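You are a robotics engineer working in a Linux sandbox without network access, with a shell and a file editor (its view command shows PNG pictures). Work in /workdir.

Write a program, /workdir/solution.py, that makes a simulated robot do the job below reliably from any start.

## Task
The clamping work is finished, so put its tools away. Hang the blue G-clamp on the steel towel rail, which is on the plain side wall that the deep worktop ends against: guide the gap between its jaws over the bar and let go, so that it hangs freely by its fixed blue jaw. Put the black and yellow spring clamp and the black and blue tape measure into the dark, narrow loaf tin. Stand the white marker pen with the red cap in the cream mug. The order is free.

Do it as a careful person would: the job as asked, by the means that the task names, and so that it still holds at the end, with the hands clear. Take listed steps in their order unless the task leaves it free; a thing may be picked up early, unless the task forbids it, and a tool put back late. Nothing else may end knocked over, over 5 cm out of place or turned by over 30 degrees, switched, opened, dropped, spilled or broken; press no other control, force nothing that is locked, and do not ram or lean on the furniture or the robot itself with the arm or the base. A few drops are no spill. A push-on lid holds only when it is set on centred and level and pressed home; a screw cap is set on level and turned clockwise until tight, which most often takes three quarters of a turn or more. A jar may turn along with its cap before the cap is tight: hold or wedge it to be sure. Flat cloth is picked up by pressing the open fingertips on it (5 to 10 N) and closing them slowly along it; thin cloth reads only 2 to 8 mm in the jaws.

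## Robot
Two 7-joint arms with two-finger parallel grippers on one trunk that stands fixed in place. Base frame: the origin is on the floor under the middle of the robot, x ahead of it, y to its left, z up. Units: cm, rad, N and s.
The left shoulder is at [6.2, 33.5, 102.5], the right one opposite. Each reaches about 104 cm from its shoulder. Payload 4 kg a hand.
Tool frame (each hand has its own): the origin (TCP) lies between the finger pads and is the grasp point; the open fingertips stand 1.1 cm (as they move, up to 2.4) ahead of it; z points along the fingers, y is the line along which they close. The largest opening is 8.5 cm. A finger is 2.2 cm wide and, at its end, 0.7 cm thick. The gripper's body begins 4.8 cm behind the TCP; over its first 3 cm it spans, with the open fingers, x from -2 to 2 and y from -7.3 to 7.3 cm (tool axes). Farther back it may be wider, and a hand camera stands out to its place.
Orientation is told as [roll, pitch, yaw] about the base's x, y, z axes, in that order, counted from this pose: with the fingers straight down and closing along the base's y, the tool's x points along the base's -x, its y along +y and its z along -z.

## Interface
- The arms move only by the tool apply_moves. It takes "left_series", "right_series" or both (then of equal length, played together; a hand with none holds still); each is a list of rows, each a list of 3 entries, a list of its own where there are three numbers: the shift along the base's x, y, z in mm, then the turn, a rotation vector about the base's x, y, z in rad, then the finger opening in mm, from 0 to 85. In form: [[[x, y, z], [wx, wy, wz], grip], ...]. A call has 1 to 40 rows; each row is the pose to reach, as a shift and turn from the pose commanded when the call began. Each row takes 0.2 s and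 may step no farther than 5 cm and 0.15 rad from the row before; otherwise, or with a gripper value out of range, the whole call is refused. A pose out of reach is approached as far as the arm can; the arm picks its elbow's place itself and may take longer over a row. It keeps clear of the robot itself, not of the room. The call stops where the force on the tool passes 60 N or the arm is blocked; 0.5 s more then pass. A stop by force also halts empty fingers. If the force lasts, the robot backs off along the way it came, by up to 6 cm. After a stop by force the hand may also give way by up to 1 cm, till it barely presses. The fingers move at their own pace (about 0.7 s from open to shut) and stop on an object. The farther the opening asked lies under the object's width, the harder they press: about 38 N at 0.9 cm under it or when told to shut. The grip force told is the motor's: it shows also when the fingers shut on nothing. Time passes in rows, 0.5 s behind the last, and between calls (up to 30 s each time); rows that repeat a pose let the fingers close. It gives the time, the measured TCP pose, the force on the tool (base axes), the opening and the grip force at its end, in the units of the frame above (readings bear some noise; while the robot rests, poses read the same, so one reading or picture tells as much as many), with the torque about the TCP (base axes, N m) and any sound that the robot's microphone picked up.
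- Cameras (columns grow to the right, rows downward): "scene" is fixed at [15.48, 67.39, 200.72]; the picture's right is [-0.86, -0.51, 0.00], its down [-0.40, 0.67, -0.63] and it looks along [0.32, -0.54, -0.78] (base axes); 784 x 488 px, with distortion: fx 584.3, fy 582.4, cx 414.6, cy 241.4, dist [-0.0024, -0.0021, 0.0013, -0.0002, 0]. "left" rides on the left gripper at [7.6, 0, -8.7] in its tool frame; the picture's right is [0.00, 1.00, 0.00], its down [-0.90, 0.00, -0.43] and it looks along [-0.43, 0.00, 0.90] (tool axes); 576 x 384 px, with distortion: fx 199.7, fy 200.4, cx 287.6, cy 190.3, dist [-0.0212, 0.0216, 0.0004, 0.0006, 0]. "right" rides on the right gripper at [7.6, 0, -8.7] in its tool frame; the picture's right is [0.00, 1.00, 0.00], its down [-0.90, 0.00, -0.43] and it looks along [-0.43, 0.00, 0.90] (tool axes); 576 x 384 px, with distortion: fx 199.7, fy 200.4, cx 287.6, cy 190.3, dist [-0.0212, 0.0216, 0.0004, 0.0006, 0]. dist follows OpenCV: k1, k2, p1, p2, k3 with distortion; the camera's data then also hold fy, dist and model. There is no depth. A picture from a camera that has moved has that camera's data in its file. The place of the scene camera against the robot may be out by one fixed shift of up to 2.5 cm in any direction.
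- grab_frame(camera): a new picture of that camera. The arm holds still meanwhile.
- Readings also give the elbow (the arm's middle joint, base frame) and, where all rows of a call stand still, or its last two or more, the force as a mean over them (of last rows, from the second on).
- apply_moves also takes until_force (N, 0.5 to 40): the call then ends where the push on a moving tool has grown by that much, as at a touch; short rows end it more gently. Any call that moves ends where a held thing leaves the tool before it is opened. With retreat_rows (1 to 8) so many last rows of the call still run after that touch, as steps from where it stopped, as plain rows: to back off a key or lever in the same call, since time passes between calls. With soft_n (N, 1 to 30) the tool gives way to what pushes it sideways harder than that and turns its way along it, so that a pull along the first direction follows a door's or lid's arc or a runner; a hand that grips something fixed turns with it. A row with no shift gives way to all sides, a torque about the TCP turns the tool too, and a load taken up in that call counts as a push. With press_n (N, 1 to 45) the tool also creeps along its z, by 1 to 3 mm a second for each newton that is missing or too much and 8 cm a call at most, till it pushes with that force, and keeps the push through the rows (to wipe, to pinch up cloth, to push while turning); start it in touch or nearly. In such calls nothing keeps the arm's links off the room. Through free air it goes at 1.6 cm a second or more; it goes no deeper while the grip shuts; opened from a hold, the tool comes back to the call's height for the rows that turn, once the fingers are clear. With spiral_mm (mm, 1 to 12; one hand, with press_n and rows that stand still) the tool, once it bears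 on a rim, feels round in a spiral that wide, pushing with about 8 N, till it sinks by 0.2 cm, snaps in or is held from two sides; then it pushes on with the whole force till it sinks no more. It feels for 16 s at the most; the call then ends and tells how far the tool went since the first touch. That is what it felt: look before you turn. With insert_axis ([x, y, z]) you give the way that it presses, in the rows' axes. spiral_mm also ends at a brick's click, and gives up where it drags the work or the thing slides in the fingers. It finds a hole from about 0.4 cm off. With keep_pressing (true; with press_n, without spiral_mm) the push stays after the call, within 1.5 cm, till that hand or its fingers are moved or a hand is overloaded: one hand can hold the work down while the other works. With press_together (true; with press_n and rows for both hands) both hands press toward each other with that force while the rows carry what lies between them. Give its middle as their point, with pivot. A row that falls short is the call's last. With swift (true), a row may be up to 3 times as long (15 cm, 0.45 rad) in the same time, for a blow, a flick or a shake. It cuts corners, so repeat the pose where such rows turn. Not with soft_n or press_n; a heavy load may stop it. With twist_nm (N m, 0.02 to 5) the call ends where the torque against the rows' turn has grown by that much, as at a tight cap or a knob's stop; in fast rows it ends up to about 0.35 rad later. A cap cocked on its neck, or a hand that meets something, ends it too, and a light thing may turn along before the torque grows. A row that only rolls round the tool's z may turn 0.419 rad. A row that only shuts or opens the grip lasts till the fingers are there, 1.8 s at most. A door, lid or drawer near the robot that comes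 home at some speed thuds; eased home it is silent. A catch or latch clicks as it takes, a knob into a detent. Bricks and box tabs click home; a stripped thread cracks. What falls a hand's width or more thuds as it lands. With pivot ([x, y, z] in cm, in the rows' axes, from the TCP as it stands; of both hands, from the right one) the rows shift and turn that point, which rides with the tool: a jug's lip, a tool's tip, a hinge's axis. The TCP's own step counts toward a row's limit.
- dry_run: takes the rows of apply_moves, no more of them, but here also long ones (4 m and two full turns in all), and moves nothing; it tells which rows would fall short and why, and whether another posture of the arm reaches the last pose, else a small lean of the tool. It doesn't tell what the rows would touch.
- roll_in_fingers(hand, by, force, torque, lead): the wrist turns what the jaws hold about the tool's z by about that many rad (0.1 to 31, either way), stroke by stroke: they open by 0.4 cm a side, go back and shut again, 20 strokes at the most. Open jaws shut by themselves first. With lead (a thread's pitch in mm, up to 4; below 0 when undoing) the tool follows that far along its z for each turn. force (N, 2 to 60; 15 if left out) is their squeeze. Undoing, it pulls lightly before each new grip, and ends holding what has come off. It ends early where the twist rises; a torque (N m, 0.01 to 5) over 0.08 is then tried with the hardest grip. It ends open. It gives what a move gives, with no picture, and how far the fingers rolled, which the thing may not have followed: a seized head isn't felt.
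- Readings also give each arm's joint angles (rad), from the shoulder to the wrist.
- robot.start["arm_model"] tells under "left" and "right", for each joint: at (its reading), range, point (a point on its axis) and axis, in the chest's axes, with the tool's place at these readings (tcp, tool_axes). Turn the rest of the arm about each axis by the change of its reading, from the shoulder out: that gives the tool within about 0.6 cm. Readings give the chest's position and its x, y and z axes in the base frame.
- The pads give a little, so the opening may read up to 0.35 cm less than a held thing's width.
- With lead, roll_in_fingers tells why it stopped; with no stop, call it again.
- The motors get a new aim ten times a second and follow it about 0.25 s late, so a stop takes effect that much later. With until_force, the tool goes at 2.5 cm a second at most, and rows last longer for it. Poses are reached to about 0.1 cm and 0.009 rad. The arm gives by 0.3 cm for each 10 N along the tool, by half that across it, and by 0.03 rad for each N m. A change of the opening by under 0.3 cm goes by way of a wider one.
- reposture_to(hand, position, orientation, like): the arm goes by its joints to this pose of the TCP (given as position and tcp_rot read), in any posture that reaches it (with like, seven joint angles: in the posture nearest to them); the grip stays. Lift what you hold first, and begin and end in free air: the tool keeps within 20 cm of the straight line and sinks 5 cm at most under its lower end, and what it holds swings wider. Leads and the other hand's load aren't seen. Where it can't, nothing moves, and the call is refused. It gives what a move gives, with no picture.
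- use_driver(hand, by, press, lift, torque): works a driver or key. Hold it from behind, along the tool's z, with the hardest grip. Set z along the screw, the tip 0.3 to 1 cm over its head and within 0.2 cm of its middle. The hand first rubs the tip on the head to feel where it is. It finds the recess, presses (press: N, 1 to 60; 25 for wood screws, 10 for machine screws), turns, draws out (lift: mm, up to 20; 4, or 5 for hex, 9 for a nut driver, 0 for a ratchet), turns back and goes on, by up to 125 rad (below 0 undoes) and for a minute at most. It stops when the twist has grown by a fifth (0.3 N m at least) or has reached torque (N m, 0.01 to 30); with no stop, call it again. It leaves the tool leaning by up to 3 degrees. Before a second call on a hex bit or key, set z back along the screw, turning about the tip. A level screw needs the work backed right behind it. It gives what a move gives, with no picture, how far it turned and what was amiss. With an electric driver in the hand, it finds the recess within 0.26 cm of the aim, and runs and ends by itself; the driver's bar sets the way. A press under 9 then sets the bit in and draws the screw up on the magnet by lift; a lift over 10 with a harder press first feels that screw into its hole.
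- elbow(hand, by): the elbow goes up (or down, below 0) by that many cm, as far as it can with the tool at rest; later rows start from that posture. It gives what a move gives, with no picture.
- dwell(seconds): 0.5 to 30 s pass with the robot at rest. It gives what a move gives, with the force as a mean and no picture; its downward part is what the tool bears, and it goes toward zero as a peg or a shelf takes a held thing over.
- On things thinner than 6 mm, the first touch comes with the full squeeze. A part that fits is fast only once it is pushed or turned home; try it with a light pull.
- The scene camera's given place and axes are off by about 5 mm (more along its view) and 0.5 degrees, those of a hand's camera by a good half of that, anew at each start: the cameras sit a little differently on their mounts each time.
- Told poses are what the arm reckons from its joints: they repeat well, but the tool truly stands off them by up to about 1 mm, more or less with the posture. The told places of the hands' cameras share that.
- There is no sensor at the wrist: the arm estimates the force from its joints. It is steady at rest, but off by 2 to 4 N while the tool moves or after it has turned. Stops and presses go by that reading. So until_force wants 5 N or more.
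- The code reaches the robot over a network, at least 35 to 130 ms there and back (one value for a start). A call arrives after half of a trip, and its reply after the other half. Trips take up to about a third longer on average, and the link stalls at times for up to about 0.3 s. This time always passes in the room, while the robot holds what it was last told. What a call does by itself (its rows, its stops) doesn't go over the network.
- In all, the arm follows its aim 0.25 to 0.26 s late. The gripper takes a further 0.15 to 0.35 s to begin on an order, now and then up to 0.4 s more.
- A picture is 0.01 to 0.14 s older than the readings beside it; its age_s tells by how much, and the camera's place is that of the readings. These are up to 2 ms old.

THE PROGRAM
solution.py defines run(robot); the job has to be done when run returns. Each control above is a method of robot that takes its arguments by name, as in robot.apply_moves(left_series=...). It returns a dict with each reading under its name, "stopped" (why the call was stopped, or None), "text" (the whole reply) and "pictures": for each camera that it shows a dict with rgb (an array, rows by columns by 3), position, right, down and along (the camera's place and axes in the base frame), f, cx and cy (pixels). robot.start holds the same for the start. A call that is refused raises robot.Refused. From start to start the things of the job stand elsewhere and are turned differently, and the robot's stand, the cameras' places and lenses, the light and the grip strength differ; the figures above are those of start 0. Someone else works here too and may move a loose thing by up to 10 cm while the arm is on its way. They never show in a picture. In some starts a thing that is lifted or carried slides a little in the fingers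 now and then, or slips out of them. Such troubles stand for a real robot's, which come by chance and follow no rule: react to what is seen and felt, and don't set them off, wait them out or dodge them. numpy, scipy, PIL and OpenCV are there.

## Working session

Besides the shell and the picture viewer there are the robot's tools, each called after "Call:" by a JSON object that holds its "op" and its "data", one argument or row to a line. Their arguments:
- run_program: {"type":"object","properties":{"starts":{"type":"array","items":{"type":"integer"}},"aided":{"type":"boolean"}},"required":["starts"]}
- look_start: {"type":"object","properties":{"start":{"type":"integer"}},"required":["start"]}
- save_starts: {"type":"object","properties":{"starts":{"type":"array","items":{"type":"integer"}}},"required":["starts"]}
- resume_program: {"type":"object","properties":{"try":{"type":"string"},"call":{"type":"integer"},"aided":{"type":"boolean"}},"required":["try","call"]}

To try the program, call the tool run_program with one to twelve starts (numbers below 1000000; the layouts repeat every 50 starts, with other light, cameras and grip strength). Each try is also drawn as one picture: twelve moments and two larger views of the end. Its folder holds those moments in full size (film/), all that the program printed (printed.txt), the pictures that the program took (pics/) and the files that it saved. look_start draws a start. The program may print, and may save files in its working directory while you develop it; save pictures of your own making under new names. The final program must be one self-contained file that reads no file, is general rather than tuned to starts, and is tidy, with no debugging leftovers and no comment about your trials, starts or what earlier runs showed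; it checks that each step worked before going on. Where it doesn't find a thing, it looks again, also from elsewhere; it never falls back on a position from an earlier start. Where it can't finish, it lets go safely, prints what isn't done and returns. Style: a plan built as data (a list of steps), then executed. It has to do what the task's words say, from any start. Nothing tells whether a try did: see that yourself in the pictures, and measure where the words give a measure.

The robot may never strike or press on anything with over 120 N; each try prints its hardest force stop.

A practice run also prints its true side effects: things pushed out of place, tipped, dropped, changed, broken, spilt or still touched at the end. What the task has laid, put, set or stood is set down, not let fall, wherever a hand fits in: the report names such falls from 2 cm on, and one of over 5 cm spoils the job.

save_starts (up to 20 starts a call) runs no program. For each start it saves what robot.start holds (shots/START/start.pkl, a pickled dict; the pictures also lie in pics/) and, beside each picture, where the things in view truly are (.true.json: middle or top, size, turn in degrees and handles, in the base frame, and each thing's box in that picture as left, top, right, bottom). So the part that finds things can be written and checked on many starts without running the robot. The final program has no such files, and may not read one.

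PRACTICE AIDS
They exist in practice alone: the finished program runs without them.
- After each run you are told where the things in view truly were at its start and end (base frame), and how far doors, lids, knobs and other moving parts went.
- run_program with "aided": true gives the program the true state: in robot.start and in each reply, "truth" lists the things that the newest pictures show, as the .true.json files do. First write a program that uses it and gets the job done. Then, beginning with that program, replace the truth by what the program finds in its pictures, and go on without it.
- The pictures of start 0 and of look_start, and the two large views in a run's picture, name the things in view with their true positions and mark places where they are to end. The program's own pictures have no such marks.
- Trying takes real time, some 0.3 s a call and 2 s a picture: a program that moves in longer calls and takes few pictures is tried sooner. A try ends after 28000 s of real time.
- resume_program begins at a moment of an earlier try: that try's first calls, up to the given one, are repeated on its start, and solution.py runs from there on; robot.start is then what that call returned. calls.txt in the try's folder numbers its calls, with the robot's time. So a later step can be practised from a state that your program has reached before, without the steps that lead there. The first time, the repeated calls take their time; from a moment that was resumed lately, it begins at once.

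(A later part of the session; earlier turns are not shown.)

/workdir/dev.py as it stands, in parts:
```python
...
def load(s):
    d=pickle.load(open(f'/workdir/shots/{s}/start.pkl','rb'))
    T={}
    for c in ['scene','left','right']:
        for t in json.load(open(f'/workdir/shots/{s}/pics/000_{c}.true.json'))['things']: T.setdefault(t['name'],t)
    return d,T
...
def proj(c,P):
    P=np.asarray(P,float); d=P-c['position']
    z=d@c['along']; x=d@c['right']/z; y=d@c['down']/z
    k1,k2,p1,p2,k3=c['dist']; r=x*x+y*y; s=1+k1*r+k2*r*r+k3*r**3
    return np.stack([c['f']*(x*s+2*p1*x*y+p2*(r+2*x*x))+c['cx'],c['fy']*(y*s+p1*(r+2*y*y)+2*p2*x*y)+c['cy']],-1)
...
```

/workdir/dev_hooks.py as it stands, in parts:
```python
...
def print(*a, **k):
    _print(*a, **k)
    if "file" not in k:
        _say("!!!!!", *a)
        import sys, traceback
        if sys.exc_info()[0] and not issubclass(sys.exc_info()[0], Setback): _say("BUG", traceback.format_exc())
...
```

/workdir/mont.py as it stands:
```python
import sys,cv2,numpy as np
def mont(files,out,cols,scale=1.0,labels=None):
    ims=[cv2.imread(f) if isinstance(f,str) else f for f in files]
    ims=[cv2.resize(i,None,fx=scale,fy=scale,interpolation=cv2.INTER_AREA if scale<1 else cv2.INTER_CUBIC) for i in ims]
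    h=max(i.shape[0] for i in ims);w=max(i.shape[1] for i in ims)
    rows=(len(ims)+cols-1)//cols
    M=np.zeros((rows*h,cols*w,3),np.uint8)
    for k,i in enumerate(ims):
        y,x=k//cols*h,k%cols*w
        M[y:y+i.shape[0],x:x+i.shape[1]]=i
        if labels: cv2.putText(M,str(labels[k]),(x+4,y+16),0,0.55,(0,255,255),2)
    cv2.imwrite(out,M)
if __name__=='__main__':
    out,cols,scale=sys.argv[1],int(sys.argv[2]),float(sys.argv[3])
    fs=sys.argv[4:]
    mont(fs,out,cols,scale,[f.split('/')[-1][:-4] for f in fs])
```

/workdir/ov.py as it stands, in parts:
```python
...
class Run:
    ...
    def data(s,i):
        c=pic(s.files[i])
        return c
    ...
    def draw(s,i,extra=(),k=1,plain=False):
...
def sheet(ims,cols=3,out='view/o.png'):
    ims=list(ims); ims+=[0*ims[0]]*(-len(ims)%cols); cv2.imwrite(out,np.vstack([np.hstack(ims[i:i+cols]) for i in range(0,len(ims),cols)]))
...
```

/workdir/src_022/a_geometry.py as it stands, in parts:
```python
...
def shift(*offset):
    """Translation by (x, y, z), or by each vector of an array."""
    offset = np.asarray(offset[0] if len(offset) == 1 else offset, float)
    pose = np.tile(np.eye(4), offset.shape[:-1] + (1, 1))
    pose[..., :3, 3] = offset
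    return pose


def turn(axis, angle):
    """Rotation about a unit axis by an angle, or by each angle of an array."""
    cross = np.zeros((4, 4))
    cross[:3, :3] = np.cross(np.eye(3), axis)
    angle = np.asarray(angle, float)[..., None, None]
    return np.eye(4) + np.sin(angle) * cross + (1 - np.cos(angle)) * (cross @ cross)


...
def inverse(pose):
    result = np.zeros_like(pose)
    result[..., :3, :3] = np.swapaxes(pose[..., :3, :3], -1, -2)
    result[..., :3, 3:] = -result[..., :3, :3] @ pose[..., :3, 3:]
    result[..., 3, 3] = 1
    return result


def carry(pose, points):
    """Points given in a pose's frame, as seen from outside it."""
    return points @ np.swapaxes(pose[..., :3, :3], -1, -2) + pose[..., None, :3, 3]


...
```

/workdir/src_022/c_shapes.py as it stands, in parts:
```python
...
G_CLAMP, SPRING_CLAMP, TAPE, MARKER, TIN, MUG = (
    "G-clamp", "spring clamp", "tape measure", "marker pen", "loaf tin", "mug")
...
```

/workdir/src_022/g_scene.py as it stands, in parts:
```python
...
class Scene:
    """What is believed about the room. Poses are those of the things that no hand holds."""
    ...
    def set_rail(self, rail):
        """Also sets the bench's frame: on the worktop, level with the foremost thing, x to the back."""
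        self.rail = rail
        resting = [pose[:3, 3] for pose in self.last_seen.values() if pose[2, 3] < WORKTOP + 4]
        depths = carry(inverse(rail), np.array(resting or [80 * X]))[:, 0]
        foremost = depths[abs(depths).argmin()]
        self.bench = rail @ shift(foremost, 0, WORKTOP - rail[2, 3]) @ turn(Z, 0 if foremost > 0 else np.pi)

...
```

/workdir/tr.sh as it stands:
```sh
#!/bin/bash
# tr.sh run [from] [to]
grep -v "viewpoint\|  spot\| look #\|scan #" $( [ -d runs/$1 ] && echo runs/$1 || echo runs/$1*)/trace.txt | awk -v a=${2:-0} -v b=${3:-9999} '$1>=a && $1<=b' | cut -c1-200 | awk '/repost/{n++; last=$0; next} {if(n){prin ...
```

```bash
cd /workdir && awk '$1>=60' runs/027_start10/trace.txt | grep -v "viewpoint\|  spot\| look #\|scan #" | cut -c1-150 | tr -s ' '
```

```text
 63.2 19 repost l (72.3 16.2 104.0 y36) w8.50/0 F [-3. 2. -1.] 
 68.7 20 apply_ l (71.7 16.4 96.9 y36) w8.50/0 F [-1. 1. 3.] 
 68.7 20 confirm #10l G-clamp True
 72.3 20 apply_ l (71.9 15.9 91.9 y36) w8.50/0 F [ 2. -1. -1.] 
 74.2 20 apply_ l (72.0 15.8 92.1 y36) w7.63/24 F [ 1. -2. 0.] 
 76.1 20 apply_ l (72.0 16.0 94.9 y36) w7.63/24 F [ 4. 0. -7.] 
 78.1 20 apply_ l (72.0 15.9 104.0 y36) w7.63/24 F [ 0. -2. -8.] 
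 78.1 21 fit_load #11l d1.06 at[ 0.5 0.9 -0.1] z[ 0.02 -0.1 -0.99] y[-0.01 -1. 0.1 ]
 84.6 24 repost l (73.9 18.4 113.9 y61) w7.63/24 F [ 1. -1. -6.] 
 87.3 24 repost l (71.6 17.9 119.4 y45) w7.63/24 F [ 2. -2. -8.] 
 88.3 24 repost l (72.4 17.6 115.6 y44) w7.63/24 F [ 0. -2. -6.] 
 92.8 26 repost l (73.0 19.6 116.4 y-23) w7.63/24 F [ 0. 0. -7.] 
 94.5 26 repost l (75.2 20.7 113.3 y-26) w7.63/24 F [-0. 1. -6.] 
 98.2 27 repost l (73.0 16.0 122.4 y-40) w7.63/24 F [-1. -1. -5.] 
 100.8 27 repost l (73.7 15.3 118.1 y-51) w7.63/24 F [ 0. -1. -4.] 
 103.3 27 repost l (74.2 14.4 113.8 y-140) w7.63/24 F [ 0. -1. -4.] 
 107.4 27 repost l (70.0 16.9 111.9 y110) w7.63/24 F [ 5. -4. -4.] 
 110.8 27 repost l (67.3 16.1 114.9 y87) w7.63/24 F [ 4. -5. -3.] 
 110.8 28 fit_load #12l d0.00 at[ 0.5 0.9 -0.1] z[ 0.02 -0.1 -0.99] y[-0.01 -1. 0.1 ]
 110.8 29 fit_load #13l d0.20 at[0.4 0.9 0. ] z[ 0.02 -0.12 -0.99] y[-0.02 -0.99 0.12]
 110.8 30 PLACE worktop left c1.8 lean12 w7.6 (72.7 15.1 91.2 y60)
 117.4 30 repost l (75.6 17.6 112.3 y69) w7.63/24 F [ 4. -4. -3.] 
 120.4 30 repost l (75.9 14.1 114.4 y58) w7.63/24 F [ 6. -5. -4.] 
 126.8 30 apply_ l (72.0 15.9 105.1 y59) w1.99/0 F [ 6. -7. 0.] 
 126.8 30 !!!!! 7.7 0 0.08 24N 7.63 7.63 7.63 7.63 7.63 7.63 moved 0.0cm 0deg the G-clamp left the fingers
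 130.8 33 apply_ l (72.0 16.0 105.1 y59) w8.50/0 F [ 6. -7. 0.] 
 133.4 33 repost l (65.4 10.5 111.5 y32) w8.50/0 F [ 7. -8. -0.] 
 133.4 35 PICK G-clamp left c2.6 lean6 w7.7 at[ 0.4 1. -0.7] z[ 0. 0. -1.] y[ 0. -1. 0.]
 137.5 35 repost l (72.3 16.3 103.7 y62) w8.50/0 F [ 5. -7. -1.] 
 142.2 36 apply_ l (71.8 16.2 96.8 y63) w8.50/0 F [2. 0. 3.] 
 142.2 36 confirm #17l G-clamp True
 145.9 36 apply_ l (72.3 16.0 91.7 y63) w8.50/0 F [-2. 2. -2.] 
 147.8 36 apply_ l (72.3 16.0 91.7 y63) w7.63/24 F [-2. 2. -1.] 
 150.4 36 apply_ l (72.3 16.0 94.7 y63) w7.63/24 F [ 0. 0. -5.] 
 156.2 36 apply_ l (72.3 16.0 102.4 y63) w1.99/0 F [ 2. 0. -0.] 
 156.2 36 !!!!! 7.7 0 -0.15 the G-clamp left the fingers
 160.5 38 apply_ l (72.3 16.0 102.5 y63) w8.50/0 F [ 2. -0. 0.] 
 163.2 39 repost l (66.7 8.2 112.9 y36) w8.50/0 F [-0. 1. -0.] 
 163.2 41 PICK G-clamp left c2.5 lean24 w7.7 at[ 0.7 1. -0.7] z[ 0.41 0. -0.91] y[ 0. -1. 0.]
 167.5 41 repost l (71.8 15.9 103.6 y58) w8.50/0 F [-0. -1. -0.] 
 172.5 42 apply_ l (70.8 14.2 96.2 y58) w8.50/0 F [1. 2. 1.] 
 172.5 43 confirm #21l G-clamp True
 176.2 43 apply_ l (71.8 15.8 91.5 y58) w8.50/0 F [-2. -1. 1.] 
 178.1 43 apply_ l (71.8 15.8 91.7 y57) w7.60/24 F [-1. -3. 3.] 
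 179.9 43 apply_ l (71.8 16.0 94.5 y58) w7.60/24 F [-1. -0. -4.] 
 181.9 43 apply_ l (71.8 15.8 103.7 y59) w7.60/24 F [-2. -1. -5.] 
 181.9 44 fit_load #22l d1.64 at[ 0.6 1. -1. ] z[ 0.5 0.01 -0.86] y[-0.03 -1. -0.03]
 186.2 45 repost l (62.4 27.2 113.8 y72) w7.60/24 F [-1. -1. -6.] 
 187.9 45 repost l (50.4 34.6 118.0 y79) w7.60/24 F [-2. -0. -6.] 
 190.8 45 repost l (62.8 21.2 114.8 y123) w7.60/24 F [-3. 1. -5.] 
 194.0 45 repost l (74.9 17.9 115.5 y-160) w7.60/24 F [-6. -1. -7.] 
 194.0 45 REFUSED left from [0.297, 0.771, 0.949, 1.319, 1.281, -1.588, 0.833] to [0.53, 0.8, 0.79, 1.5, 0.47, -1.57, 0.71] other [0.035, -0.251, 0.0
 196.0 45 repost l (75.6 9.3 123.3 y-147) w7.60/25 F [-5. 2. -6.] 
 198.0 45 repost l (75.3 5.8 129.6 y-139) w7.60/25 F [-5. 1. -7.] 
 198.0 45 REFUSED left from [0.534, 0.806, 0.808, 1.501, 0.464, -1.573, 0.695] to [0.74, 0.81, 0.58, 1.69, -0.31, -1.52, 0.59] other [0.035, -0.251, 
 200.1 45 repost l (75.0 6.1 132.2 y-135) w7.56/23 F [-4. -0. -9.] 
 202.8 45 repost l (74.2 8.6 130.0 y-134) w7.56/23 F [-6. 1. -8.] 
 206.6 45 repost l (67.2 14.3 114.7 y-131) w7.56/23 F [-5. 2. -7.] 
 209.6 46 repost l (69.5 14.8 116.5 y-93) w7.56/24 F [-8. 3. -7.] 
 212.4 46 repost l (72.2 15.6 114.7 y-60) w7.56/23 F [-10. 3. -5.] 
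 215.2 46 repost l (75.0 13.8 113.0 y-54) w7.40/24 F [-9. 4. -7.] 
 218.4 46 repost l (80.7 1.2 124.1 y-89) w7.40/25 F [-8. 3. -6.] 
 221.6 46 repost l (78.2 -2.4 120.4 y-119) w7.40/24 F [-8. 0. -6.] 
 227.6 46 apply_ l (75.5 12.4 115.8 y170) w1.99/0 F [-5. 2. -1.] 
 227.6 46 !!!!! 7.7 24 -0.15 24N 7.60 7.56 7.40 the G-clamp left the fingers
 231.1 48 apply_ l (75.5 12.4 115.8 y170) w8.50/0 F [-5. 2. -1.] 
 234.3 48 repost l (79.2 16.5 111.9 y-102) w8.50/0 F [-7. 4. 0.] 
 237.2 48 repost l (81.8 12.4 111.2 y-52) w8.50/0 F [-6. 4. -2.] 
 237.2 49 !!!!! 7.7 -24 -0.15 no grasp of the G-clamp leads to the worktop
 239.8 49 repost l (84.3 16.3 107.5 y-51) w8.50/0 F [-5. 4. -4.] 
 239.8 50 !!!!! 7.7 24 0.08 no grasp of the G-clamp leads to the worktop
 243.0 50 repost l (84.4 13.4 112.6 y-88) w8.50/0 F [-7. 4. -3.] 
 243.0 51 !!!!! 7.7 -24 0.08 no grasp of the G-clamp leads to the worktop
 243.0 51 ===== True
 243.0 51 !!!!! All the tools are put away.
```

```bash
cd /workdir && cat > land.py <<'E'
from lib import *
import sys,re
names={G_CLAMP:'g clamp',SPRING_CLAMP:'spring clamp',TAPE:'tape measure',MARKER:'marker pen'}
for d in sorted(glob.glob('runs/*_start*')):
    if int(d[5:8])<int(sys.argv[1]) or int(d[5:8]) in (24,25,26): continue
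    try: recs=pickle.load(open(d+'/recs.pkl','rb')); L=open(d+'/trace.txt').read().split('\n')
    except: continue
    for k,l in enumerate(L):
        m=re.match(r'\s*([\d.]+).*!!!!!.*the ([\w -]+) left the fingers',l)
        if not m: continue
        t=float(m[1]); n=[x for x in names if m[2].endswith(x)][0]
        p=re.search(r'\(([-\d. ]+) y',[x for x in L[:k] if 'apply_' in x or 'repost' in x or 'dwell' in x][-1]); p=np.array(p[1].split(),float)
        def tr(rs):
            for r in rs:
                x=[x for x in r['truth'] or [] if x['name']==names[n] and 'centre' in x]
                if x: return x[0]
        b=tr([r for r in recs if r['before']['readings']['time_s']<t-0.5 and not r['before']['loads']][::-1]); a=tr([r for r in recs if r['before']['readings']['time_s']>=t-0.05])
        rail=recs[-1]['before']['rail']; sc=Scene(); sc.last_seen=recs[2]['before']['poses']; sc.set_rail(rail); B=inverse(sc.bench)
        f=lambda c: carry(B,np.array([c],float))[0]
        print(d[5:],n[:6],'hand',f(p).round(0),'from',f(b['centre']).round(0)[:2] if b else None,'moved',(f(a['centre'])-f(b['centre'])).round(1) if a and b else None,'tilt',a and a['tilt'])
E
python land.py 12 | tr -s ' '; grep -n "207.7\|211.0\|209" runs/023_start36/calls.txt
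```

```text
012_start5 G-clam hand [-6. 40. 23.] from [14. 39.] moved [-77.8 -40.1 -90. ] tilt 0
018_start16 tape m hand [-1. 82. 8.] from [-1. 82.] moved [-0.4 1.2 0. ] tilt 1
018_start23 G-clam hand [ 6. 36. 5.] from [ 6. 37.] moved [ 0.1 -0. 0. ] tilt 0
018_start7 spring hand [ 1. 23. 45.] from [-2. 69.] moved [ 13.9 -28.9 0.1] tilt 140
018_start7 spring hand [14. 42. 6.] from [12. 40.] moved [-2.8 2.6 -0.1] tilt 178
019_start17 G-clam hand [-1. 32. 2.] from [ 2. 35.] moved [-0.5 -0.6 0. ] tilt 0
019_start17 marker hand [ 7. 96. 3.] from [ 3. 95.] moved [0. 0. 0.] tilt 0
019_start2 G-clam hand [ 9. 39. 5.] from [ 8. 40.] moved [-4.7 8.6 -0.4] tilt 171
019_start2 G-clam hand [ 2. 50. 2.] from [ 4. 49.] moved [0.3 0.1 0. ] tilt 171
019_start2 G-clam hand [ 3. 49. 2.] from [ 4. 49.] moved [0.3 0. 0. ] tilt 171
019_start2 G-clam hand [-4. 54. 31.] from [ 4. 49.] moved [-42. 14.4 -90. ] tilt 171
019_start3 spring hand [-1. 70. 3.] from [ 4. 67.] moved [-0.4 0.8 0. ] tilt 2
019_start31 tape m hand [ 2. 85. 8.] from [ 2. 84.] moved [ 4.9 -0.8 -1.7] tilt 90
019_start31 marker hand [ 5. 90. 20.] from [ 7. 96.] moved [-2. -3.1 1.7] tilt 16
019_start4 G-clam hand [ 2. 39. 3.] from [ 5. 42.] moved [-0.4 0.3 0. ] tilt 0
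020_start17 G-clam hand [ 0. 23. 6.] from [ 3. 26.] moved [ 1. -0.3 0. ] tilt 0
020_start17 G-clam hand [ 1. 23. 3.] from [ 4. 26.] moved [-0.8 0.4 0. ] tilt 0
020_start22 G-clam hand [-38. 12. 20.] from [15. 39.] moved [-43.4 -31.4 -92. ] tilt 171
020_start29 G-clam hand [-11. 23. 36.] from [ 6. 43.] moved [-22.9 -32. -90.4] tilt 171
020_start5 G-clam hand [10. 36. 5.] from [11. 37.] moved [5.5 1.8 0. ] tilt 171
020_start5 G-clam hand [15. 38. 2.] from [16. 38.] moved [-0.1 -0.2 0. ] tilt 171
020_start5 G-clam hand [15. 38. 2.] from [16. 38.] moved [-0.3 -0.3 0. ] tilt 171
020_start5 G-clam hand [15. 37. 2.] from [16. 38.] moved [ 0.1 -0.2 0. ] tilt 171
020_start5 G-clam hand [15. 37. 5.] from [16. 38.] moved [ 1.4 -0.3 0. ] tilt 171
021_start10 spring hand [ 4. 65. 6.] from [ 4. 67.] moved [-0.1 -0.2 0. ] tilt 2
021_start10 marker hand [ 14. 119. 14.] from [ 10. 116.] moved [0.2 0.8 0.1] tilt 36
021_start19 spring hand [-4. 69. 14.] from [ 1. 66.] moved [-2.8 1.8 0.1] tilt 3
021_start21 G-clam hand [ 8. 41. 14.] from [ 7. 41.] moved [-3.8 0.2 0. ] tilt 0
021_start26 G-clam hand [ 4. 54. 15.] from [ 4. 52.] moved [ 1.4 -0.6 0. ] tilt 0
021_start26 tape m hand [ 1. 91. 17.] from [ 1. 90.] moved [1.5 4.1 0. ] tilt 1
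021_start26 G-clam hand [ 7. 52. 4.] from [ 6. 51.] moved [ 0.2 -0.1 0. ] tilt 0
022_start21 spring hand [ 2. 69. 6.] from [ 2. 67.] moved [1.1 0.1 0. ] tilt 2
022_start24 G-clam hand [13. 51. 5.] from [13. 51.] moved [-0.1 -0.1 0. ] tilt 0
022_start24 G-clam hand [17. 58. 26.] from [13. 51.] moved [0.2 8.1 3.5] tilt 29
022_start24 marker hand [ 6. 116. 6.] from [ 4. 111.] moved [0.2 0.1 0. ] tilt 18
022_start24 G-clam hand [23. 48. 28.] from [13. 57.] moved [ 5.8 -1.6 -1.3] tilt 156
022_start32 marker hand [ 6. 103. 15.] from [ 12. 102.] moved [-2.5 -0.3 0.1] tilt 54
023_start36 G-clam hand [-25. 16. 29.] from [ 5. 40.] moved [-27.7 -39.3 -90.4] tilt 171
023_start36 spring hand [-2. 70. 15.] from [ 3. 68.] moved [-42. -7.8 -87.4] tilt 36
023_start57 tape m hand [-5. 85. 15.] from [-5. 85.] moved [ 0. -0.4 0. ] tilt 1
027_start10 G-clam hand [ 9. 48. 15.] from [ 8. 46.] moved [ 0.9 -0.1 0. ] tilt 0
027_start10 G-clam hand [ 9. 48. 12.] from [ 9. 46.] moved [-0.4 0.2 0. ] tilt 0
027_start10 G-clam hand [ 9. 43. 26.] from [ 9. 46.] moved [ 8.3 -17.5 0. ] tilt 0
027_start5 G-clam hand [13. 38. 4.] from [12. 38.] moved [ 0.1 -0.4 0. ] tilt 0
81:81 207.7 s apply_moves
82:82 209.6 s apply_moves
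83:83 211.0 s apply_moves
209:209 484.2 s reposture_to
```

```bash
cd /workdir && ./tr.sh 023_start35 385 406 | head -12; echo; ./tr.sh 023_start34 140 165; echo; ./tr.sh 023_start52 78 150; echo; ./tr.sh 023_start69 150 200; echo;  ./tr.sh 023_start57 368 410; echo; ./tr.sh 023_start74 100 165
```

```text
 386.4 80 mv l (21.9 71.0 115.6 y0) w4.05/0 F [-0. 0. -1.] 
 388.2 80 mv l (21.9 71.0 115.6 y0) w8.50/0 F [-1. -1. -1.] 
 394.6 81 repost l (33.8 72.4 119.3 y-65) w8.50/0 F [-2. 4. -7.] x2
 394.6 81 at_home #42l marker pen True (28.5 71.3 97.1 y-56) (28.5 71.3 97.1 y-56) m0.90 v0.56 o0.67
 394.6 81 ===== True
 394.6 81 ===== take the hands clear
 400.5 82 repost l (34.9 43.3 142.9 y-75) w8.50/0 F [-0. 3. -8.] x2
 400.5 82 REFUSED left from [-0.403, -0.227, -0.195, 0.965, 0.194, 1.733, 1.702] to [0.0, -0.25, 0.0, 1.25, 0.0, 1.85, 1.6] other [1.201, 0.742, -0.021, 0.867, 0.012, 0.593, 0.127]
 402.0 82 repost l (33.9 38.0 136.3 y-84) w8.50/0 F [-2. 3. -6.] x1
 402.0 82 REFUSED left from [-0.176, -0.237, -0.087, 1.108, 0.108, 1.792, 1.646] to [0.0, -0.25, 0.0, 1.25, 0.0, 1.85, 1.6] other [1.201, 0.742, -0.021, 0.867, 0.012, 0.593, 0.127]
 403.1 82 repost l (32.6 35.3 133.3 y-88) w8.50/0 F [-2. 3. -4.] x1
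 403.1 82 REFUSED left from [-0.065, -0.244, -0.037, 1.18, 0.065, 1.82, 1.613] to [0.0, -0.25, 0.0, 1.25, 0.0, 1.85, 1.6] other [1.201, 0.742, -0.021, 0.867, 0.012, 0.593, 0.127]

 144.8 62 repost l (67.7 -25.5 101.6 y72) w2.20/41 F [-2. -0. -7.] x4
 144.8 63 fit_load #12l #13r d0.32 at[-3.6 -0.5 -0.1] z[-0.01 -0.63 -0.78] y[ 1. -0. -0.01]
 144.8 64 PLACE towel rail left c1.8 lean85 w2.2 (76.6 -33.0 102.7 y-44)
 149.4 64 mv l (70.3 -28.0 101.5 y71) w2.20/40 F [-2. 1. -4.] 
 153.7 64 mv l (75.2 -32.9 99.6 y71) w2.20/41 F [ 2. -0. -3.] 
 153.7 64 !!!!! hang the G-clamp on the towel rail: the left hand ended 1.3 cm and 0.02 rad off its aim
 156.8 64 mv l (67.8 -25.5 102.8 y72) w2.24/40 F [ 2. 0. -5.] 
 161.1 64 repost r (57.5 -15.1 138.1 y142) w8.50/0 F [ 1. -1. -0.] x2
 161.1 65 rail #14r True (72.5 -36.6 109.8 y45) [0.77 0.64 0.6 0.67]

 81.1 24 mv r (83.4 -30.5 96.0 y57) w8.50/0 F [ 0. 1. -3.] 
 81.1 25 confirm #10r G-clamp True
 84.9 25 mv r (85.0 -28.0 91.8 y56) w8.50/0 F [ 0. 0. -1.] 
 86.8 25 mv r (85.0 -27.9 92.0 y56) w7.63/28 F [1. 3. 2.] 
 88.7 25 mv r (85.0 -28.1 94.6 y56) w7.63/28 F [ 2. 0. -7.] 
 90.7 25 mv r (85.0 -28.0 103.9 y64) w7.63/28 F [ 0. 0. -5.] 
 90.7 25 fit_load #11r d1.76 at[-0.4 0.9 0. ] z[-0.52 -0.15 -0.84] y[-0.01 0.99 -0.16]
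 90.7 28 PLACE towel rail right c10.3 lean41 w7.6 (18.7 -66.3 103.0 y-55)
 90.7 28 HANDOVER None
 90.7 48 !!!!! hang the G-clamp on the towel rail: no free way was found for the right arm
 90.7 49 fit_load #12r d0.00 at[-0.4 0.9 0. ] z[-0.52 -0.15 -0.84] y[-0.01 0.99 -0.16]
 90.7 50 PLACE towel rail right c10.3 lean41 w7.6 (18.7 -66.3 103.0 y-55)
 90.7 50 HANDOVER None

 152.7 96 mv r (56.2 -24.0 114.8 y-14) w4.29/0 F [ 6. 5. -1.] 
 153.4 96 mv r (56.0 -23.9 115.1 y-14) w4.29/0 F [-1. -1. -0.] 
 157.2 96 mv r (57.9 -16.1 115.6 y-14) w4.29/0 F [1. 0. 0.] 
 159.3 96 mv r (58.0 -16.2 115.6 y-14) w2.21/36 F [ 0. 1. -1.] 
 161.9 96 mv l (58.2 -14.9 119.5 y-37) w8.50/0 F [-3. 3. -2.] 
 163.6 96 mv l (59.7 -7.1 118.2 y-37) w8.50/0 F [-3. 3. -1.] 
 176.4 96 repost l (30.9 32.8 130.6 y-91) w8.50/0 F [-4. 4. -1.] x4
 176.4 96 fit_load #14r d0.86 at[-3.6 0.1 0.3] z[-0.04 -0.06 1. ] y[-1. 0. -0.04]
 176.4 122 PLACE towel rail right c3.8 lean85 w2.2 (15.4 -57.6 102.7 y-89)
 176.4 157 !!!!! hang the G-clamp on the towel rail: no free way was found for the right arm
 176.4 158 fit_load #15r d0.00 at[-3.6 0.1 0.3] z[-0.04 -0.06 1. ] y[-1. 0. -0.04]
 176.4 161 PLACE towel rail right c3.5 lean87 w2.2 (9.1 -57.9 102.7 y-89)

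 368.6 157 mv l (26.7 52.5 97.7 y-23) w3.20/34 F [ 1. -1. -3.] 
 373.2 157 mv l (26.7 52.5 105.3 y-24) w2.00/0 F [-0. 0. 0.] 
 373.2 157 !!!!! put the tape measure into the loaf tin: the tape measure left the fingers
 374.8 157 mv l (26.7 52.5 105.3 y-24) w8.48/0 F [-0. -0. 0.] 
 377.8 158 repost l (35.4 57.6 111.8 y8) w8.48/0 F [ 0. 1. -0.] x1
 377.8 159 at_home #35l tape measure False None (35.0 59.5 93.7 y-73) m0.00 v0.23 o-0.06
 381.8 159 repost l (29.3 53.8 112.6 y30) w8.48/0 F [ 1. 0. -1.] x1
 381.8 160 at_home #36l tape measure False None (30.3 52.7 93.7 y-28) m-0.03 v1.00 o-0.15
 389.1 162 repost l (24.9 48.3 117.9 y75) w8.48/0 F [-2. -1. 1.] x2
 389.1 172 PICK tape measure left c3.5 lean24 w3.5 at[0.4 0. 0. ] z[ 0.41 0. -0.91] y[-0. 1. 0.]
 389.1 204 !!!!! put the tape measure into the loaf tin: no free way was found for the left arm

 102.5 33 mv l (74.6 25.4 96.5 y6) w8.50/0 F [ 1. -2. -2.] 
 102.5 33 confirm #12l G-clamp True
 106.1 33 mv l (75.6 25.6 91.7 y6) w8.50/0 F [-1. 1. 1.] 
 108.9 33 mv l (75.6 25.6 91.8 y6) w7.59/37 F [-0. -0. 2.] 
 110.7 33 mv l (75.6 25.6 94.6 y6) w7.59/36 F [-1. 0. -6.] 
 112.7 33 mv l (75.6 25.7 103.7 y6) w7.59/36 F [-1. 0. -4.] 
 112.7 34 fit_load #13l d1.25 at[ 0.3 0.9 -0.9] z[ 0.31 -0.04 -0.95] y[-0.01 -1. 0.04]
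 112.7 35 PLACE towel rail left c4.8 lean91 w7.6 (75.6 -25.6 103.0 y-11)
 112.7 35 HANDOVER None
 126.5 36 repost l (68.2 -17.6 107.3 y-100) w7.59/36 F [ 2. -2. -7.] x6
 126.5 37 fit_load #14l #15r d2.05 at[ 0.5 1. -0.6] z[ 0.13 0.02 -0.99] y[-0.01 -1. -0.02]
 126.5 37 PLACE towel rail None 
 126.5 37 !!!!! hang the G-clamp on the towel rail: the left hand has no way to the towel rail any more
 126.5 38 fit_load #16l d1.53 at[ 0.2 1. -0.5] z[ 0.26 -0.02 -0.97] y[-0.02 -1. 0.02]
 126.5 38 PLACE towel rail left c3.5 lean96 w7.6 (76.5 -24.8 102.8 y-46)
 130.3 38 mv l (68.6 -16.8 107.1 y-112) w7.59/36 F [ 2. -1. -5.] 
 130.3 39 fit_load #17l #18r d1.63 at[ 0.5 1. -0.7] z[ 0.14 0.05 -0.99] y[-0.02 -1. -0.06]
 130.3 39 PLACE towel rail None 
 130.3 39 !!!!! hang the G-clamp on the towel rail: the left hand has no way to the towel rail any more
 130.3 40 fit_load #19l d1.26 at[ 0.1 1. -0.6] z[ 0.24 0.02 -0.97] y[-0.03 -1. -0.03]
 130.3 40 PLACE towel rail None 
 130.3 42 HANDOVER at[-3.6 -0.1 0.5] z[ 0. -0.41 0.91] y[1. 0. 0.]
 137.9 42 repost l (67.5 -4.8 138.4 y-112) w7.59/36 F [ 2. -1. -5.] x1
 137.9 42 REFUSED left from [1.168, 0.349, 0.539, 1.424, 1.798, 0.482, -1.785] to [1.34, -0.36, 1.1, 1.69, 1.69, -0.34, -1.49] other [-0.009, -0.25, -0.002, 1.248, -0.005, 1.85, 1.602]
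 150.5 42 repost r (62.3 -36.2 142.7 y77) w8.50/0 F [ 1. 3. -4.] x5
 150.5 42 REFUSED right from [0.047, 0.035, -0.098, 1.131, 0.457, 0.976, 1.218] to [0.14, 0.32, -0.16, 1.01, 0.93, 0.11, 0.82] other [1.637, -0.777, 1.798, 1.981, 1.983, -1.349, -0.99]
 161.3 42 repost r (47.1 17.8 125.7 y-146) w8.50/0 F [0. 2. 2.] x4
 161.3 44 fit_load #20l #21r d0.75 at[ 0.4 1. -0.6] z[ 0.2 -0. -0.98] y[-0.01 -1. 0. ]
 164.2 44 mv r (47.1 17.8 125.7 y-146) w4.30/0 F [0. 2. 1.] 
 164.9 44 mv r (47.4 17.8 125.9 y-144) w4.30/0 F [-0. 0. -1.] 
```

```bash
cd /workdir && sed -n 39,161p src/b_robot.py
```

```text
def hand_balls(opening):
    """A few generous balls around the whole hand."""
    tip, knuckle, crank = finger_joints(opening)
    line = [tip + [0.4, -0.8], tip + [0.8, -3.8], knuckle - [0.5, 0], crank]
    return np.vstack([beads([[0, side * y, z] for y, z in line], 1.4, 1.9) for side in (-1, 1)] + [HAND_BODY])


def hand_outline(opening):
    """Balls that fill what the hand can hide from a camera."""
    palm = [beads([[1.3, -2.6, z], [1.3, 2.6, z]], 1.1, 0.7) for z in (-5.5, -6.5)]
    return np.vstack([finger_balls(opening, 0.6) * [0.55, 1, 1, 0.55] + [0, 0, 0, 0.55], HAND_BODY] + palm)


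class Arm:
    """Kinematics of one arm; every method works on whole arrays of postures or poses."""

    SWIVELS = np.radians(np.arange(-90, 91, 15))
    LINKS = [(1, 3, 0.2, 6.0), (1, 3, 0.4, 5.5), (1, 3, 0.6, 5.5), (1, 3, 0.8, 6.0), (1, 3, 1.0, 7.0),
             (3, 5, 0.25, 6.0), (3, 5, 0.5, 5.0), (3, 5, 0.75, 5.0), (3, 5, 1.0, 6.0)]
    RADII = np.array([link[3] for link in LINKS])

    def __init__(self, model, chest):
        self.points = np.array(model["point"] + [model["tcp"]], float)
        self.axes = unit(model["axis"])
        self.low, self.high = np.array(model["range"]).T
        tool = np.array(model["tool_axes"]).T
        for i, angle in enumerate(model["at"]):
            back = turn(self.axes[i], -angle)[:3, :3]
            self.points[i + 1:] = (self.points[i + 1:] - self.points[i]) @ back.T + self.points[i]
            self.axes[i + 1:] = self.axes[i + 1:] @ back.T
            tool = back @ tool
        self.points += chest
        self.tool = Rotation.from_matrix(tool).as_matrix()
        self.shoulder = np.r_[self.points[0, :2], self.points[1, 2]]
        self.upper, self.fore, self.hand = np.diff(self.points[[1, 3, 5, 7], 2])
        self.sense = np.sign(self.axes.sum(axis=1))

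    def chain(self, q):
        """Joint places, joint axes and tool pose."""
        rotation = np.broadcast_to(np.eye(3), q.shape[:-1] + (3, 3))
        places, axes = [np.broadcast_to(self.points[0], q.shape[:-1] + (3,))], []
        for i in range(7):
            axes.append(rotation @ self.axes[i])
            rotation = rotation @ turn(self.axes[i], q[..., i])[..., :3, :3]
            places.append(places[-1] + rotation @ (self.points[i + 1] - self.points[i]))
        pose = shift(places[-1])
        pose[..., :3, :3] = rotation @ self.tool
        return np.stack(places, axis=-2), np.stack(axes, axis=-2), pose

    def links(self, places):
        """Centres of the balls that cover the arm from shoulder to wrist."""
        return np.stack([(1 - share) * places[..., a, :] + share * places[..., b, :]
                         for a, b, share, _ in self.LINKS], axis=-2)

    def balls(self, q):
        """Balls that fill the arm from its mount to its wrist."""
        places = self.chain(q)[0]
        return beads([places[1] - 28 * Z, places[1], places[3], places[5]], 5.6, 5.0)

    def own_gap(self, places, poses, balls):
        """Least distance of balls that ride on the tool from this arm's own upper arm."""
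        offsets = carry(poses, balls[:, :3]) - places[..., 1:2, :]
        direction = unit(places[..., 3:4, :] - places[..., 1:2, :])
        along = (offsets * direction).sum(axis=-1, keepdims=True).clip(0, self.upper)
        return (np.linalg.norm(offsets - along * direction, axis=-1) - balls[:, 3]).min(axis=-1) - 6.0

    def wrists(self, poses):
        return poses[..., :3, 3] - self.hand * poses[..., :3, 2]

    def slack(self, wrists):
        """How far each wrist is from being too far from, or too near to, the shoulder."""
        span = np.linalg.norm(wrists - self.shoulder, axis=-1)
        return np.minimum(self.upper + self.fore - span, span - 25.0)

    def eased(self, poses):
        """The poses, leant outward just enough to be within easy reach."""
        axes = unit(np.cross(poses[:, :3, 3] - self.shoulder, Z))
        poses = poses.copy()
        for _ in range(5):
            lean = spin(0.06 * axes * (self.slack(self.wrists(poses)) < 2.5)[:, None])
            poses[:, :3, :3] = lean[:, :3, :3] @ poses[:, :3, :3]
        return poses

    def margin(self, q):
        """Least angle left to a joint's end."""
        return np.minimum(q - self.low, self.high - q).min(axis=-1)

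    def postures(self, poses):
        """Approximate postures for each pose: every elbow swivel, shoulder flip and wrist flip."""
        poses = poses[:, None]
        line = self.wrists(poses) - self.shoulder
        span = np.linalg.norm(line, axis=-1, keepdims=True)
        line = line / span
        rise = np.arccos(np.clip((self.upper ** 2 + span ** 2 - self.fore ** 2) / (2 * self.upper * span), -1, 1))
        bend = np.arccos(np.clip((span ** 2 - self.upper ** 2 - self.fore ** 2) / (2 * self.upper * self.fore), -1, 1))
        side = unit(np.cross(line, Z))
        out = np.cos(self.SWIVELS)[:, None] * np.cross(side, line) + np.sin(self.SWIVELS)[:, None] * side
        upper, hinge = np.cos(rise) * line + np.sin(rise) * out, np.cross(out, line)
        shoulder = np.stack([np.cross(hinge, upper), hinge, upper], axis=-1)
        forearm = shoulder @ turn(Y, bend[..., 0])[..., :3, :3]
        wrist = np.swapaxes(forearm, -1, -2) @ poses[..., :3, :3] @ self.tool.T
        bend = np.broadcast_to(bend, upper.shape[:-1] + (1,))
        branches = [np.concatenate([self._euler(shoulder, a), bend, self._euler(wrist, b)], axis=-1)
                    for a in (1, -1) for b in (1, -1)]
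        return wrap(np.concatenate(branches, axis=1) * self.sense)

    @staticmethod
    def _euler(m, sign):
        return np.stack([np.arctan2(sign * m[..., 1, 2], sign * m[..., 0, 2]),
                         sign * np.arccos(np.clip(m[..., 2, 2], -1, 1)),
                         np.arctan2(sign * m[..., 2, 1], -sign * m[..., 2, 0])], axis=-1)

    def follow(self, q, poses, rounds=4):
        """The postures nearest to q that reach the poses, and whether they do."""
        for _ in range(rounds):
            places, axes, pose = self.chain(q)
            offset, vector = twist(pose, poses)
            jacobian = np.concatenate([np.cross(axes, places[..., 7:, :] - places[..., :7, :]) / 30, axes], axis=-1)
            error = np.concatenate([offset / 30, vector], axis=-1)[..., None]
            normal = np.swapaxes(jacobian, -1, -2) @ jacobian + 1e-3 * np.eye(6)
            q = q + np.clip((jacobian @ np.linalg.solve(normal, error))[..., 0], -0.4, 0.4)
        distance, angle = apart(self.chain(q)[2], poses)
        return q, (distance < 0.25) & (angle < 0.02)
```

```bash
cd /workdir && cat > tin.py <<'E'
from lib import *
import sys,re
for d in sorted(glob.glob('runs/*_start*')):
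    if int(d[5:8]) not in map(int,sys.argv[1:]): continue
    recs=pickle.load(open(d+'/recs.pkl','rb')); L=open(d+'/trace.txt').read()
    def tr(n):
        for r in recs[::-1]:
            x=[x for x in r['truth'] or [] if x['name']==n and 'centre' in x]
            if x: return x[0]
    t=tr('loaf tin'); B=inverse(shift(t['centre'][0],t['centre'][1],90)@turn(Z,np.radians(t['yaw'])))
    out=[]
    for n in ('spring clamp','tape measure'):
        x=tr(n); out.append('%s %s y%4d t%3d'%(n[:2],carry(B,np.array([x['centre']],float))[0].round(1),(x['yaw']-t['yaw']+180)%360-180,x['tilt']))
    pl=re.findall(r'PLACE loaf tin (\w)\w+ (c[\d.]+ lean\d+ w[\d.]+) \(\S+ \S+ (\S+)',L); pk=re.findall(r'PICK tape measure (\w)\w+ (c[\d.]+ lean\d+ w[\d.]+)',L)
    print(d[5:].replace('start',''),'r%d'%np.hypot(t['centre'][0]-6,t['centre'][1]-33.5),*out,'|',*pk[-1],'|',*pl[-1])
E
python tin.py 22 23 | tr -s ' '
```

```text
022_10 r51 sp [1.9 2.6 1.6] y 2 t 2 ta [-6.8 -0.2 3.7] y 0 t 1 | l c1.9 lean12 w3.5 | l c0.6 lean1 w3.2 95.2
022_18 r48 sp [-2.5 2.2 1.6] y -3 t 1 ta [-7.6 0.1 4.6] y -1 t 21 | l c3.1 lean6 w3.5 | l c0.9 lean1 w3.2 96.0
022_19 r64 sp [-3.1 -1.4 1.6] y 175 t 2 ta [ 8.9 -0.3 3.7] y 90 t 1 | l c2.8 lean16 w3.5 | l c0.0 lean28 w3.2 93.9
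022_20 r64 sp [3. 2. 1.6] y -2 t 2 ta [-6.3 -0.1 3.7] y 1 t 1 | l c2.1 lean12 w3.5 | l c0.5 lean25 w3.2 95.2
022_21 r75 sp [-3. -1.4 1.5] y 176 t 4 ta [-5.4 -3.1 5.5] y -1 t 23 | r c4.5 lean12 w7.1 | r c2.1 lean22 w7.2 96.7
022_22 r73 sp [1.3 3.6 1.8] y 10 t 3 ta [ 9. -1.4 5.1] y -96 t 31 | l c2.0 lean0 w3.5 | l c1.4 lean28 w3.2 95.4
022_24 r52 sp [-3.1 2.6 1.7] y 5 t 1 ta [7.6 0.6 4.9] y -1 t 31 | l c2.1 lean12 w3.5 | l c0.6 lean9 w3.2 95.4
022_26 r52 sp [2.8 2.2 1.6] y 3 t 2 ta [-6.4 0.1 3.7] y -1 t 1 | l c2.0 lean12 w3.5 | l c0.7 lean26 w3.2 95.2
022_27 r48 sp [2.1 2.7 1.6] y 2 t 2 ta [-5.8 0.5 3.7] y-174 t 1 | l c1.8 lean0 w3.5 | l c1.1 lean14 w3.2 95.4
022_30 r75 sp [-2.2 -1.3 1.5] y 176 t 5 ta [-6.5 -1.9 5.8] y -89 t 21 | r c3.3 lean29 w3.5 | r c0.9 lean27 w3.2 95.4
022_32 r73 sp [-2.9 2.5 1.7] y 1 t 1 ta [ 7.8 -0.7 3.7] y 89 t 1 | l c2.5 lean24 w3.5 | l c0.8 lean30 w3.2 93.8
022_33 r64 sp [2.9 1.9 1.6] y 0 t 2 ta [-6.2 0.5 3.7] y 168 t 1 | l c1.8 lean12 w3.5 | l c1.0 lean16 w3.2 96.1
023_34 r54 sp [-2.2 -1.6 1.6] y 179 t 2 ta [ 8.9 -0.1 3.7] y 90 t 1 | l c2.0 lean0 w3.5 | l c0.7 lean24 w3.2 93.9
023_35 r53 sp [-2.5 1.8 1.7] y -7 t 1 ta [7.7 0.5 4.9] y 177 t 28 | l c2.0 lean12 w3.5 | l c1.4 lean7 w3.2 96.0
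023_36 r50 sp [ 16.8 -53.2 -86.2] y 52 t 36 ta [-4.7 -0.3 3.7] y -89 t 1 | l c1.8 lean6 w3.5 | l c0.2 lean1 w3.2 93.6
023_37 r56 sp [2.1 1.9 1.5] y -1 t 4 ta [6.2 0.8 6.1] y-180 t 10 | l c2.3 lean13 w3.5 | l c0.7 lean16 w3.2 96.0
023_38 r47 sp [-2.7 -2.5 1.6] y-175 t 1 ta [8.1 0.5 3.7] y -90 t 1 | l c1.8 lean0 w3.5 | l c1.0 lean24 w3.2 93.9
023_39 r53 sp [2.7 2.7 1.6] y 2 t 2 ta [-6.4 -0.5 3.7] y 92 t 1 | l c2.1 lean0 w3.5 | l c0.6 lean16 w3.2 94.3
023_52 r86 sp [-2.6 0.6 1.7] y 175 t 42 ta [-6.7 -1.8 5. ] y 91 t 41 | l c2.9 lean24 w3.5 | l c1.4 lean44 w3.2 95.5
023_53 r68 sp [-3. 2.3 1.6] y 4 t 2 ta [ 6.4 -0.6 3.7] y 79 t 1 | l c4.0 lean18 w3.5 | l c1.6 lean12 w3.2 94.9
023_57 r42 sp [-2.9 2.6 1.7] y 4 t 1 ta [7.6 0.2 4.9] y -6 t 33 | l c3.2 lean48 w3.5 | l c0.4 lean40 w3.2 95.2
023_69 r64 sp [-3. -1.8 1.6] y 179 t 2 ta [8.5 0.9 3.7] y -89 t 1 | l c3.0 lean16 w3.5 | l c0.4 lean30 w3.2 93.9
023_74 r53 sp [-3. -1.6 1.6] y 177 t 2 ta [ 8.9 -0.1 3.7] y 90 t 1 | l c2.6 lean0 w3.5 | l c1.0 lean24 w3.2 93.9
023_81 r56 sp [2.3 2.1 1.6] y 1 t 2 ta [-6.5 0.1 3.7] y-177 t 1 | l c1.9 lean0 w3.5 | l c1.1 lean10 w3.2 95.2
```

```bash
cd /workdir && python - <<'E'
from ov import *
ims=[]
for s in ('023_start37','023_start52','023_start57','023_start53','022_start21','022_start30'):
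    r=Run(s); L=open(r.dir+'/trace.txt').read()
    import re
    i=int(re.findall(r'at_home #(\d+)\w tape measure True',L)[-1]); c=r.data(i); im=r.draw(i,k=2,plain=True)
    u,v=proj(c,r.recs[i]['before']['poses'][TIN][None,:3,3]+[0,0,4])[0]*2
    u=int(np.clip(u,220,1152-220)); v=int(np.clip(v,170,768-170))
    im=im[v-170:v+170,u-220:u+220].copy(); cv2.putText(im,s,(4,18),0,.6,(255,255,255),2); ims.append(im)
sheet(ims)
E
./tr.sh 023_start53 295 345; ./tr.sh 023_start52 215 240;  ./tr.sh 023_start52 320 365
```

```text
 296.5 132 repost l (72.0 29.9 112.2 y-41) w8.50/0 F [ 3. -3. -1.] x1
 296.5 133 at_home #28l spring clamp True (74.4 27.7 91.7 y-88) (74.4 27.7 91.7 y-88) m0.96 v0.62 o0.26
 296.5 133 ===== True
 296.5 133 ===== put the tape measure into the loaf tin
 296.5 136 PICK tape measure left c3.6 lean24 w3.5 at[ 0. 0. -0.1] z[ 0. 0. -1.] y[ 0. -1. 0.]
 308.9 136 repost l (61.8 35.7 106.7 y-6) w8.50/0 F [ 0. -3. -0.] x4
 311.5 137 mv l (61.8 35.7 106.7 y-6) w5.52/0 F [-2. -3. -1.] 
 315.1 137 mv l (62.0 33.4 99.2 y-3) w5.52/0 F [ 2. -0. 1.] 
 315.1 137 confirm #30l tape measure True
 318.0 137 mv l (62.1 34.8 97.3 y-3) w5.56/0 F [-1. 2. 2.] stopped in row 10 (left hand): the force on the tool changed by as much as was asked; the 
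 318.0 137 !!!!! put the tape measure into the loaf tin: the left hand met something 2.7 cm before its aim
 320.2 137 mv l (61.8 35.7 106.7 y-6) w5.52/0 F [-1. 1. -2.] 
 321.8 137 mv l (61.8 35.7 106.7 y-6) w8.50/0 F [-1. -0. -1.] 
 321.8 141 PICK tape measure left c4.0 lean18 w3.5 at[ 0. 0. -0.1] z[ 0. 0. -1.] y[ 0. -1. 0.]
 326.8 141 mv l (62.1 35.5 106.7 y-4) w8.50/0 F [ 1. 2. -1.] 
 329.4 142 mv l (62.1 35.5 106.7 y-4) w5.52/0 F [ 1. 2. -2.] 
 333.2 142 mv l (62.1 34.1 99.3 y-4) w5.52/0 F [-3. 0. 1.] 
 333.2 142 confirm #32l tape measure True
 336.9 142 mv l (62.3 35.8 94.7 y-4) w5.52/0 F [ 0. -1. 1.] 
 338.5 142 mv l (62.3 35.7 95.0 y-4) w3.21/27 F [ 1. -0. 6.] 
 340.4 142 mv l (62.2 35.8 97.4 y-3) w3.21/28 F [ 3. 1. -1.] 
 342.4 142 mv l (62.2 35.7 106.7 y-4) w3.21/27 F [ 0. 1. -1.] 
 342.4 143 fit_load #33l d0.27 at[ 0.1 -0. 0. ] z[-0.03 -0. -1. ] y[ 0. -1. -0.]
 342.4 144 PLACE loaf tin left c1.8 lean14 w3.2 (72.9 18.1 94.3 y0)
 215.4 90 mv l (72.6 2.5 104.8 y-78) w3.53/0 F [ 0. -2. -2.] 
 218.9 90 mv l (71.9 3.1 97.7 y-77) w3.53/0 F [-1. -2. 1.] 
 218.9 90 confirm #17l spring clamp True
 222.6 90 mv l (72.7 2.3 92.8 y-77) w3.53/0 F [ 2. 1. -0.] 
 224.0 90 mv l (72.6 2.3 92.9 y-78) w1.61/28 F [ 1. 2. -1.] 
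 225.8 90 mv l (72.7 2.3 95.8 y-77) w1.61/29 F [ 1. 2. -3.] 
 227.8 90 mv l (72.7 2.3 104.9 y-79) w1.61/28 F [ 1. 1. -2.] 
 227.8 90 fit_load #18l d1.02 at[-2.1 -2.7 1. ] z[ 0.18 0.04 -0.98] y[ 0.22 -0.97 -0. ]
 227.8 91 PLACE loaf tin left c4.5 lean44 w1.6 (90.6 13.4 95.6 y72)
 227.8 92 HANDOVER None
 325.4 105 repost r (81.9 -9.1 114.4 y-21) w8.50/0 F [ 1. 2. -3.] x2
 325.4 105 fit_load #27l #28r d0.13 at[ 0.5 0. -0. ] z[ 0.41 0. -0.91] y[ 0. -1. 0.]
 325.4 105 confirm #27l #28r loaf tin True
 325.4 107 PLACE loaf tin left c1.0 lean43 w3.2 (89.2 16.6 95.6 y-1)
 329.7 107 mv l (88.7 16.4 104.8 y-8) w3.19/28 F [ 0. -2. -2.] 
 331.7 107 mv l (88.7 16.3 101.2 y-8) w3.19/28 F [-1. 0. -2.] 
 337.1 107 mv l (88.7 16.4 98.9 y-7) w3.19/29 F [-1. 1. -1.] 
 337.1 107 !!!!! put the tape measure into the loaf tin: the left hand met something 2.8 cm before its aim
 339.4 107 mv l (88.5 16.4 108.7 y-7) w3.19/28 F [-1. -0. -3.] 
 347.1 107 repost r (30.9 -32.8 130.6 y91) w8.50/0 F [ 0. 2. -1.] x3
 347.1 107 fit_load #30l d0.00 at[ 0.5 0. -0. ] z[ 0.41 0. -0.91] y[ 0. -1. 0.]
 347.1 108 PLACE loaf tin left c2.0 lean43 w3.2 (89.0 16.2 95.5 y-1)
 349.9 108 mv l (88.4 16.0 108.8 y-7) w3.19/28 F [-0. -0. -4.] 
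 356.8 109 repost r (81.7 -9.1 113.4 y-27) w8.50/0 F [ 1. 1. -2.] x2
 356.8 109 fit_load #31l #32r d0.14 at[0.5 0. 0. ] z[ 0.42 0. -0.91] y[ 0. -1. 0.]
 356.8 109 confirm #31l #32r loaf tin True
 356.8 111 PLACE loaf tin left c1.4 lean44 w3.2 (89.0 16.2 95.5 y-1)
 359.7 111 mv l (88.5 16.0 108.6 y-8) w3.19/28 F [ 0. 1. -4.] 
 361.9 111 mv l (88.4 15.9 104.8 y-8) w3.19/28 F [ 1. -2. -1.] 
 364.0 111 mv l (88.4 16.0 101.2 y-9) w3.19/28 F [-1. 0. -3.] 
```

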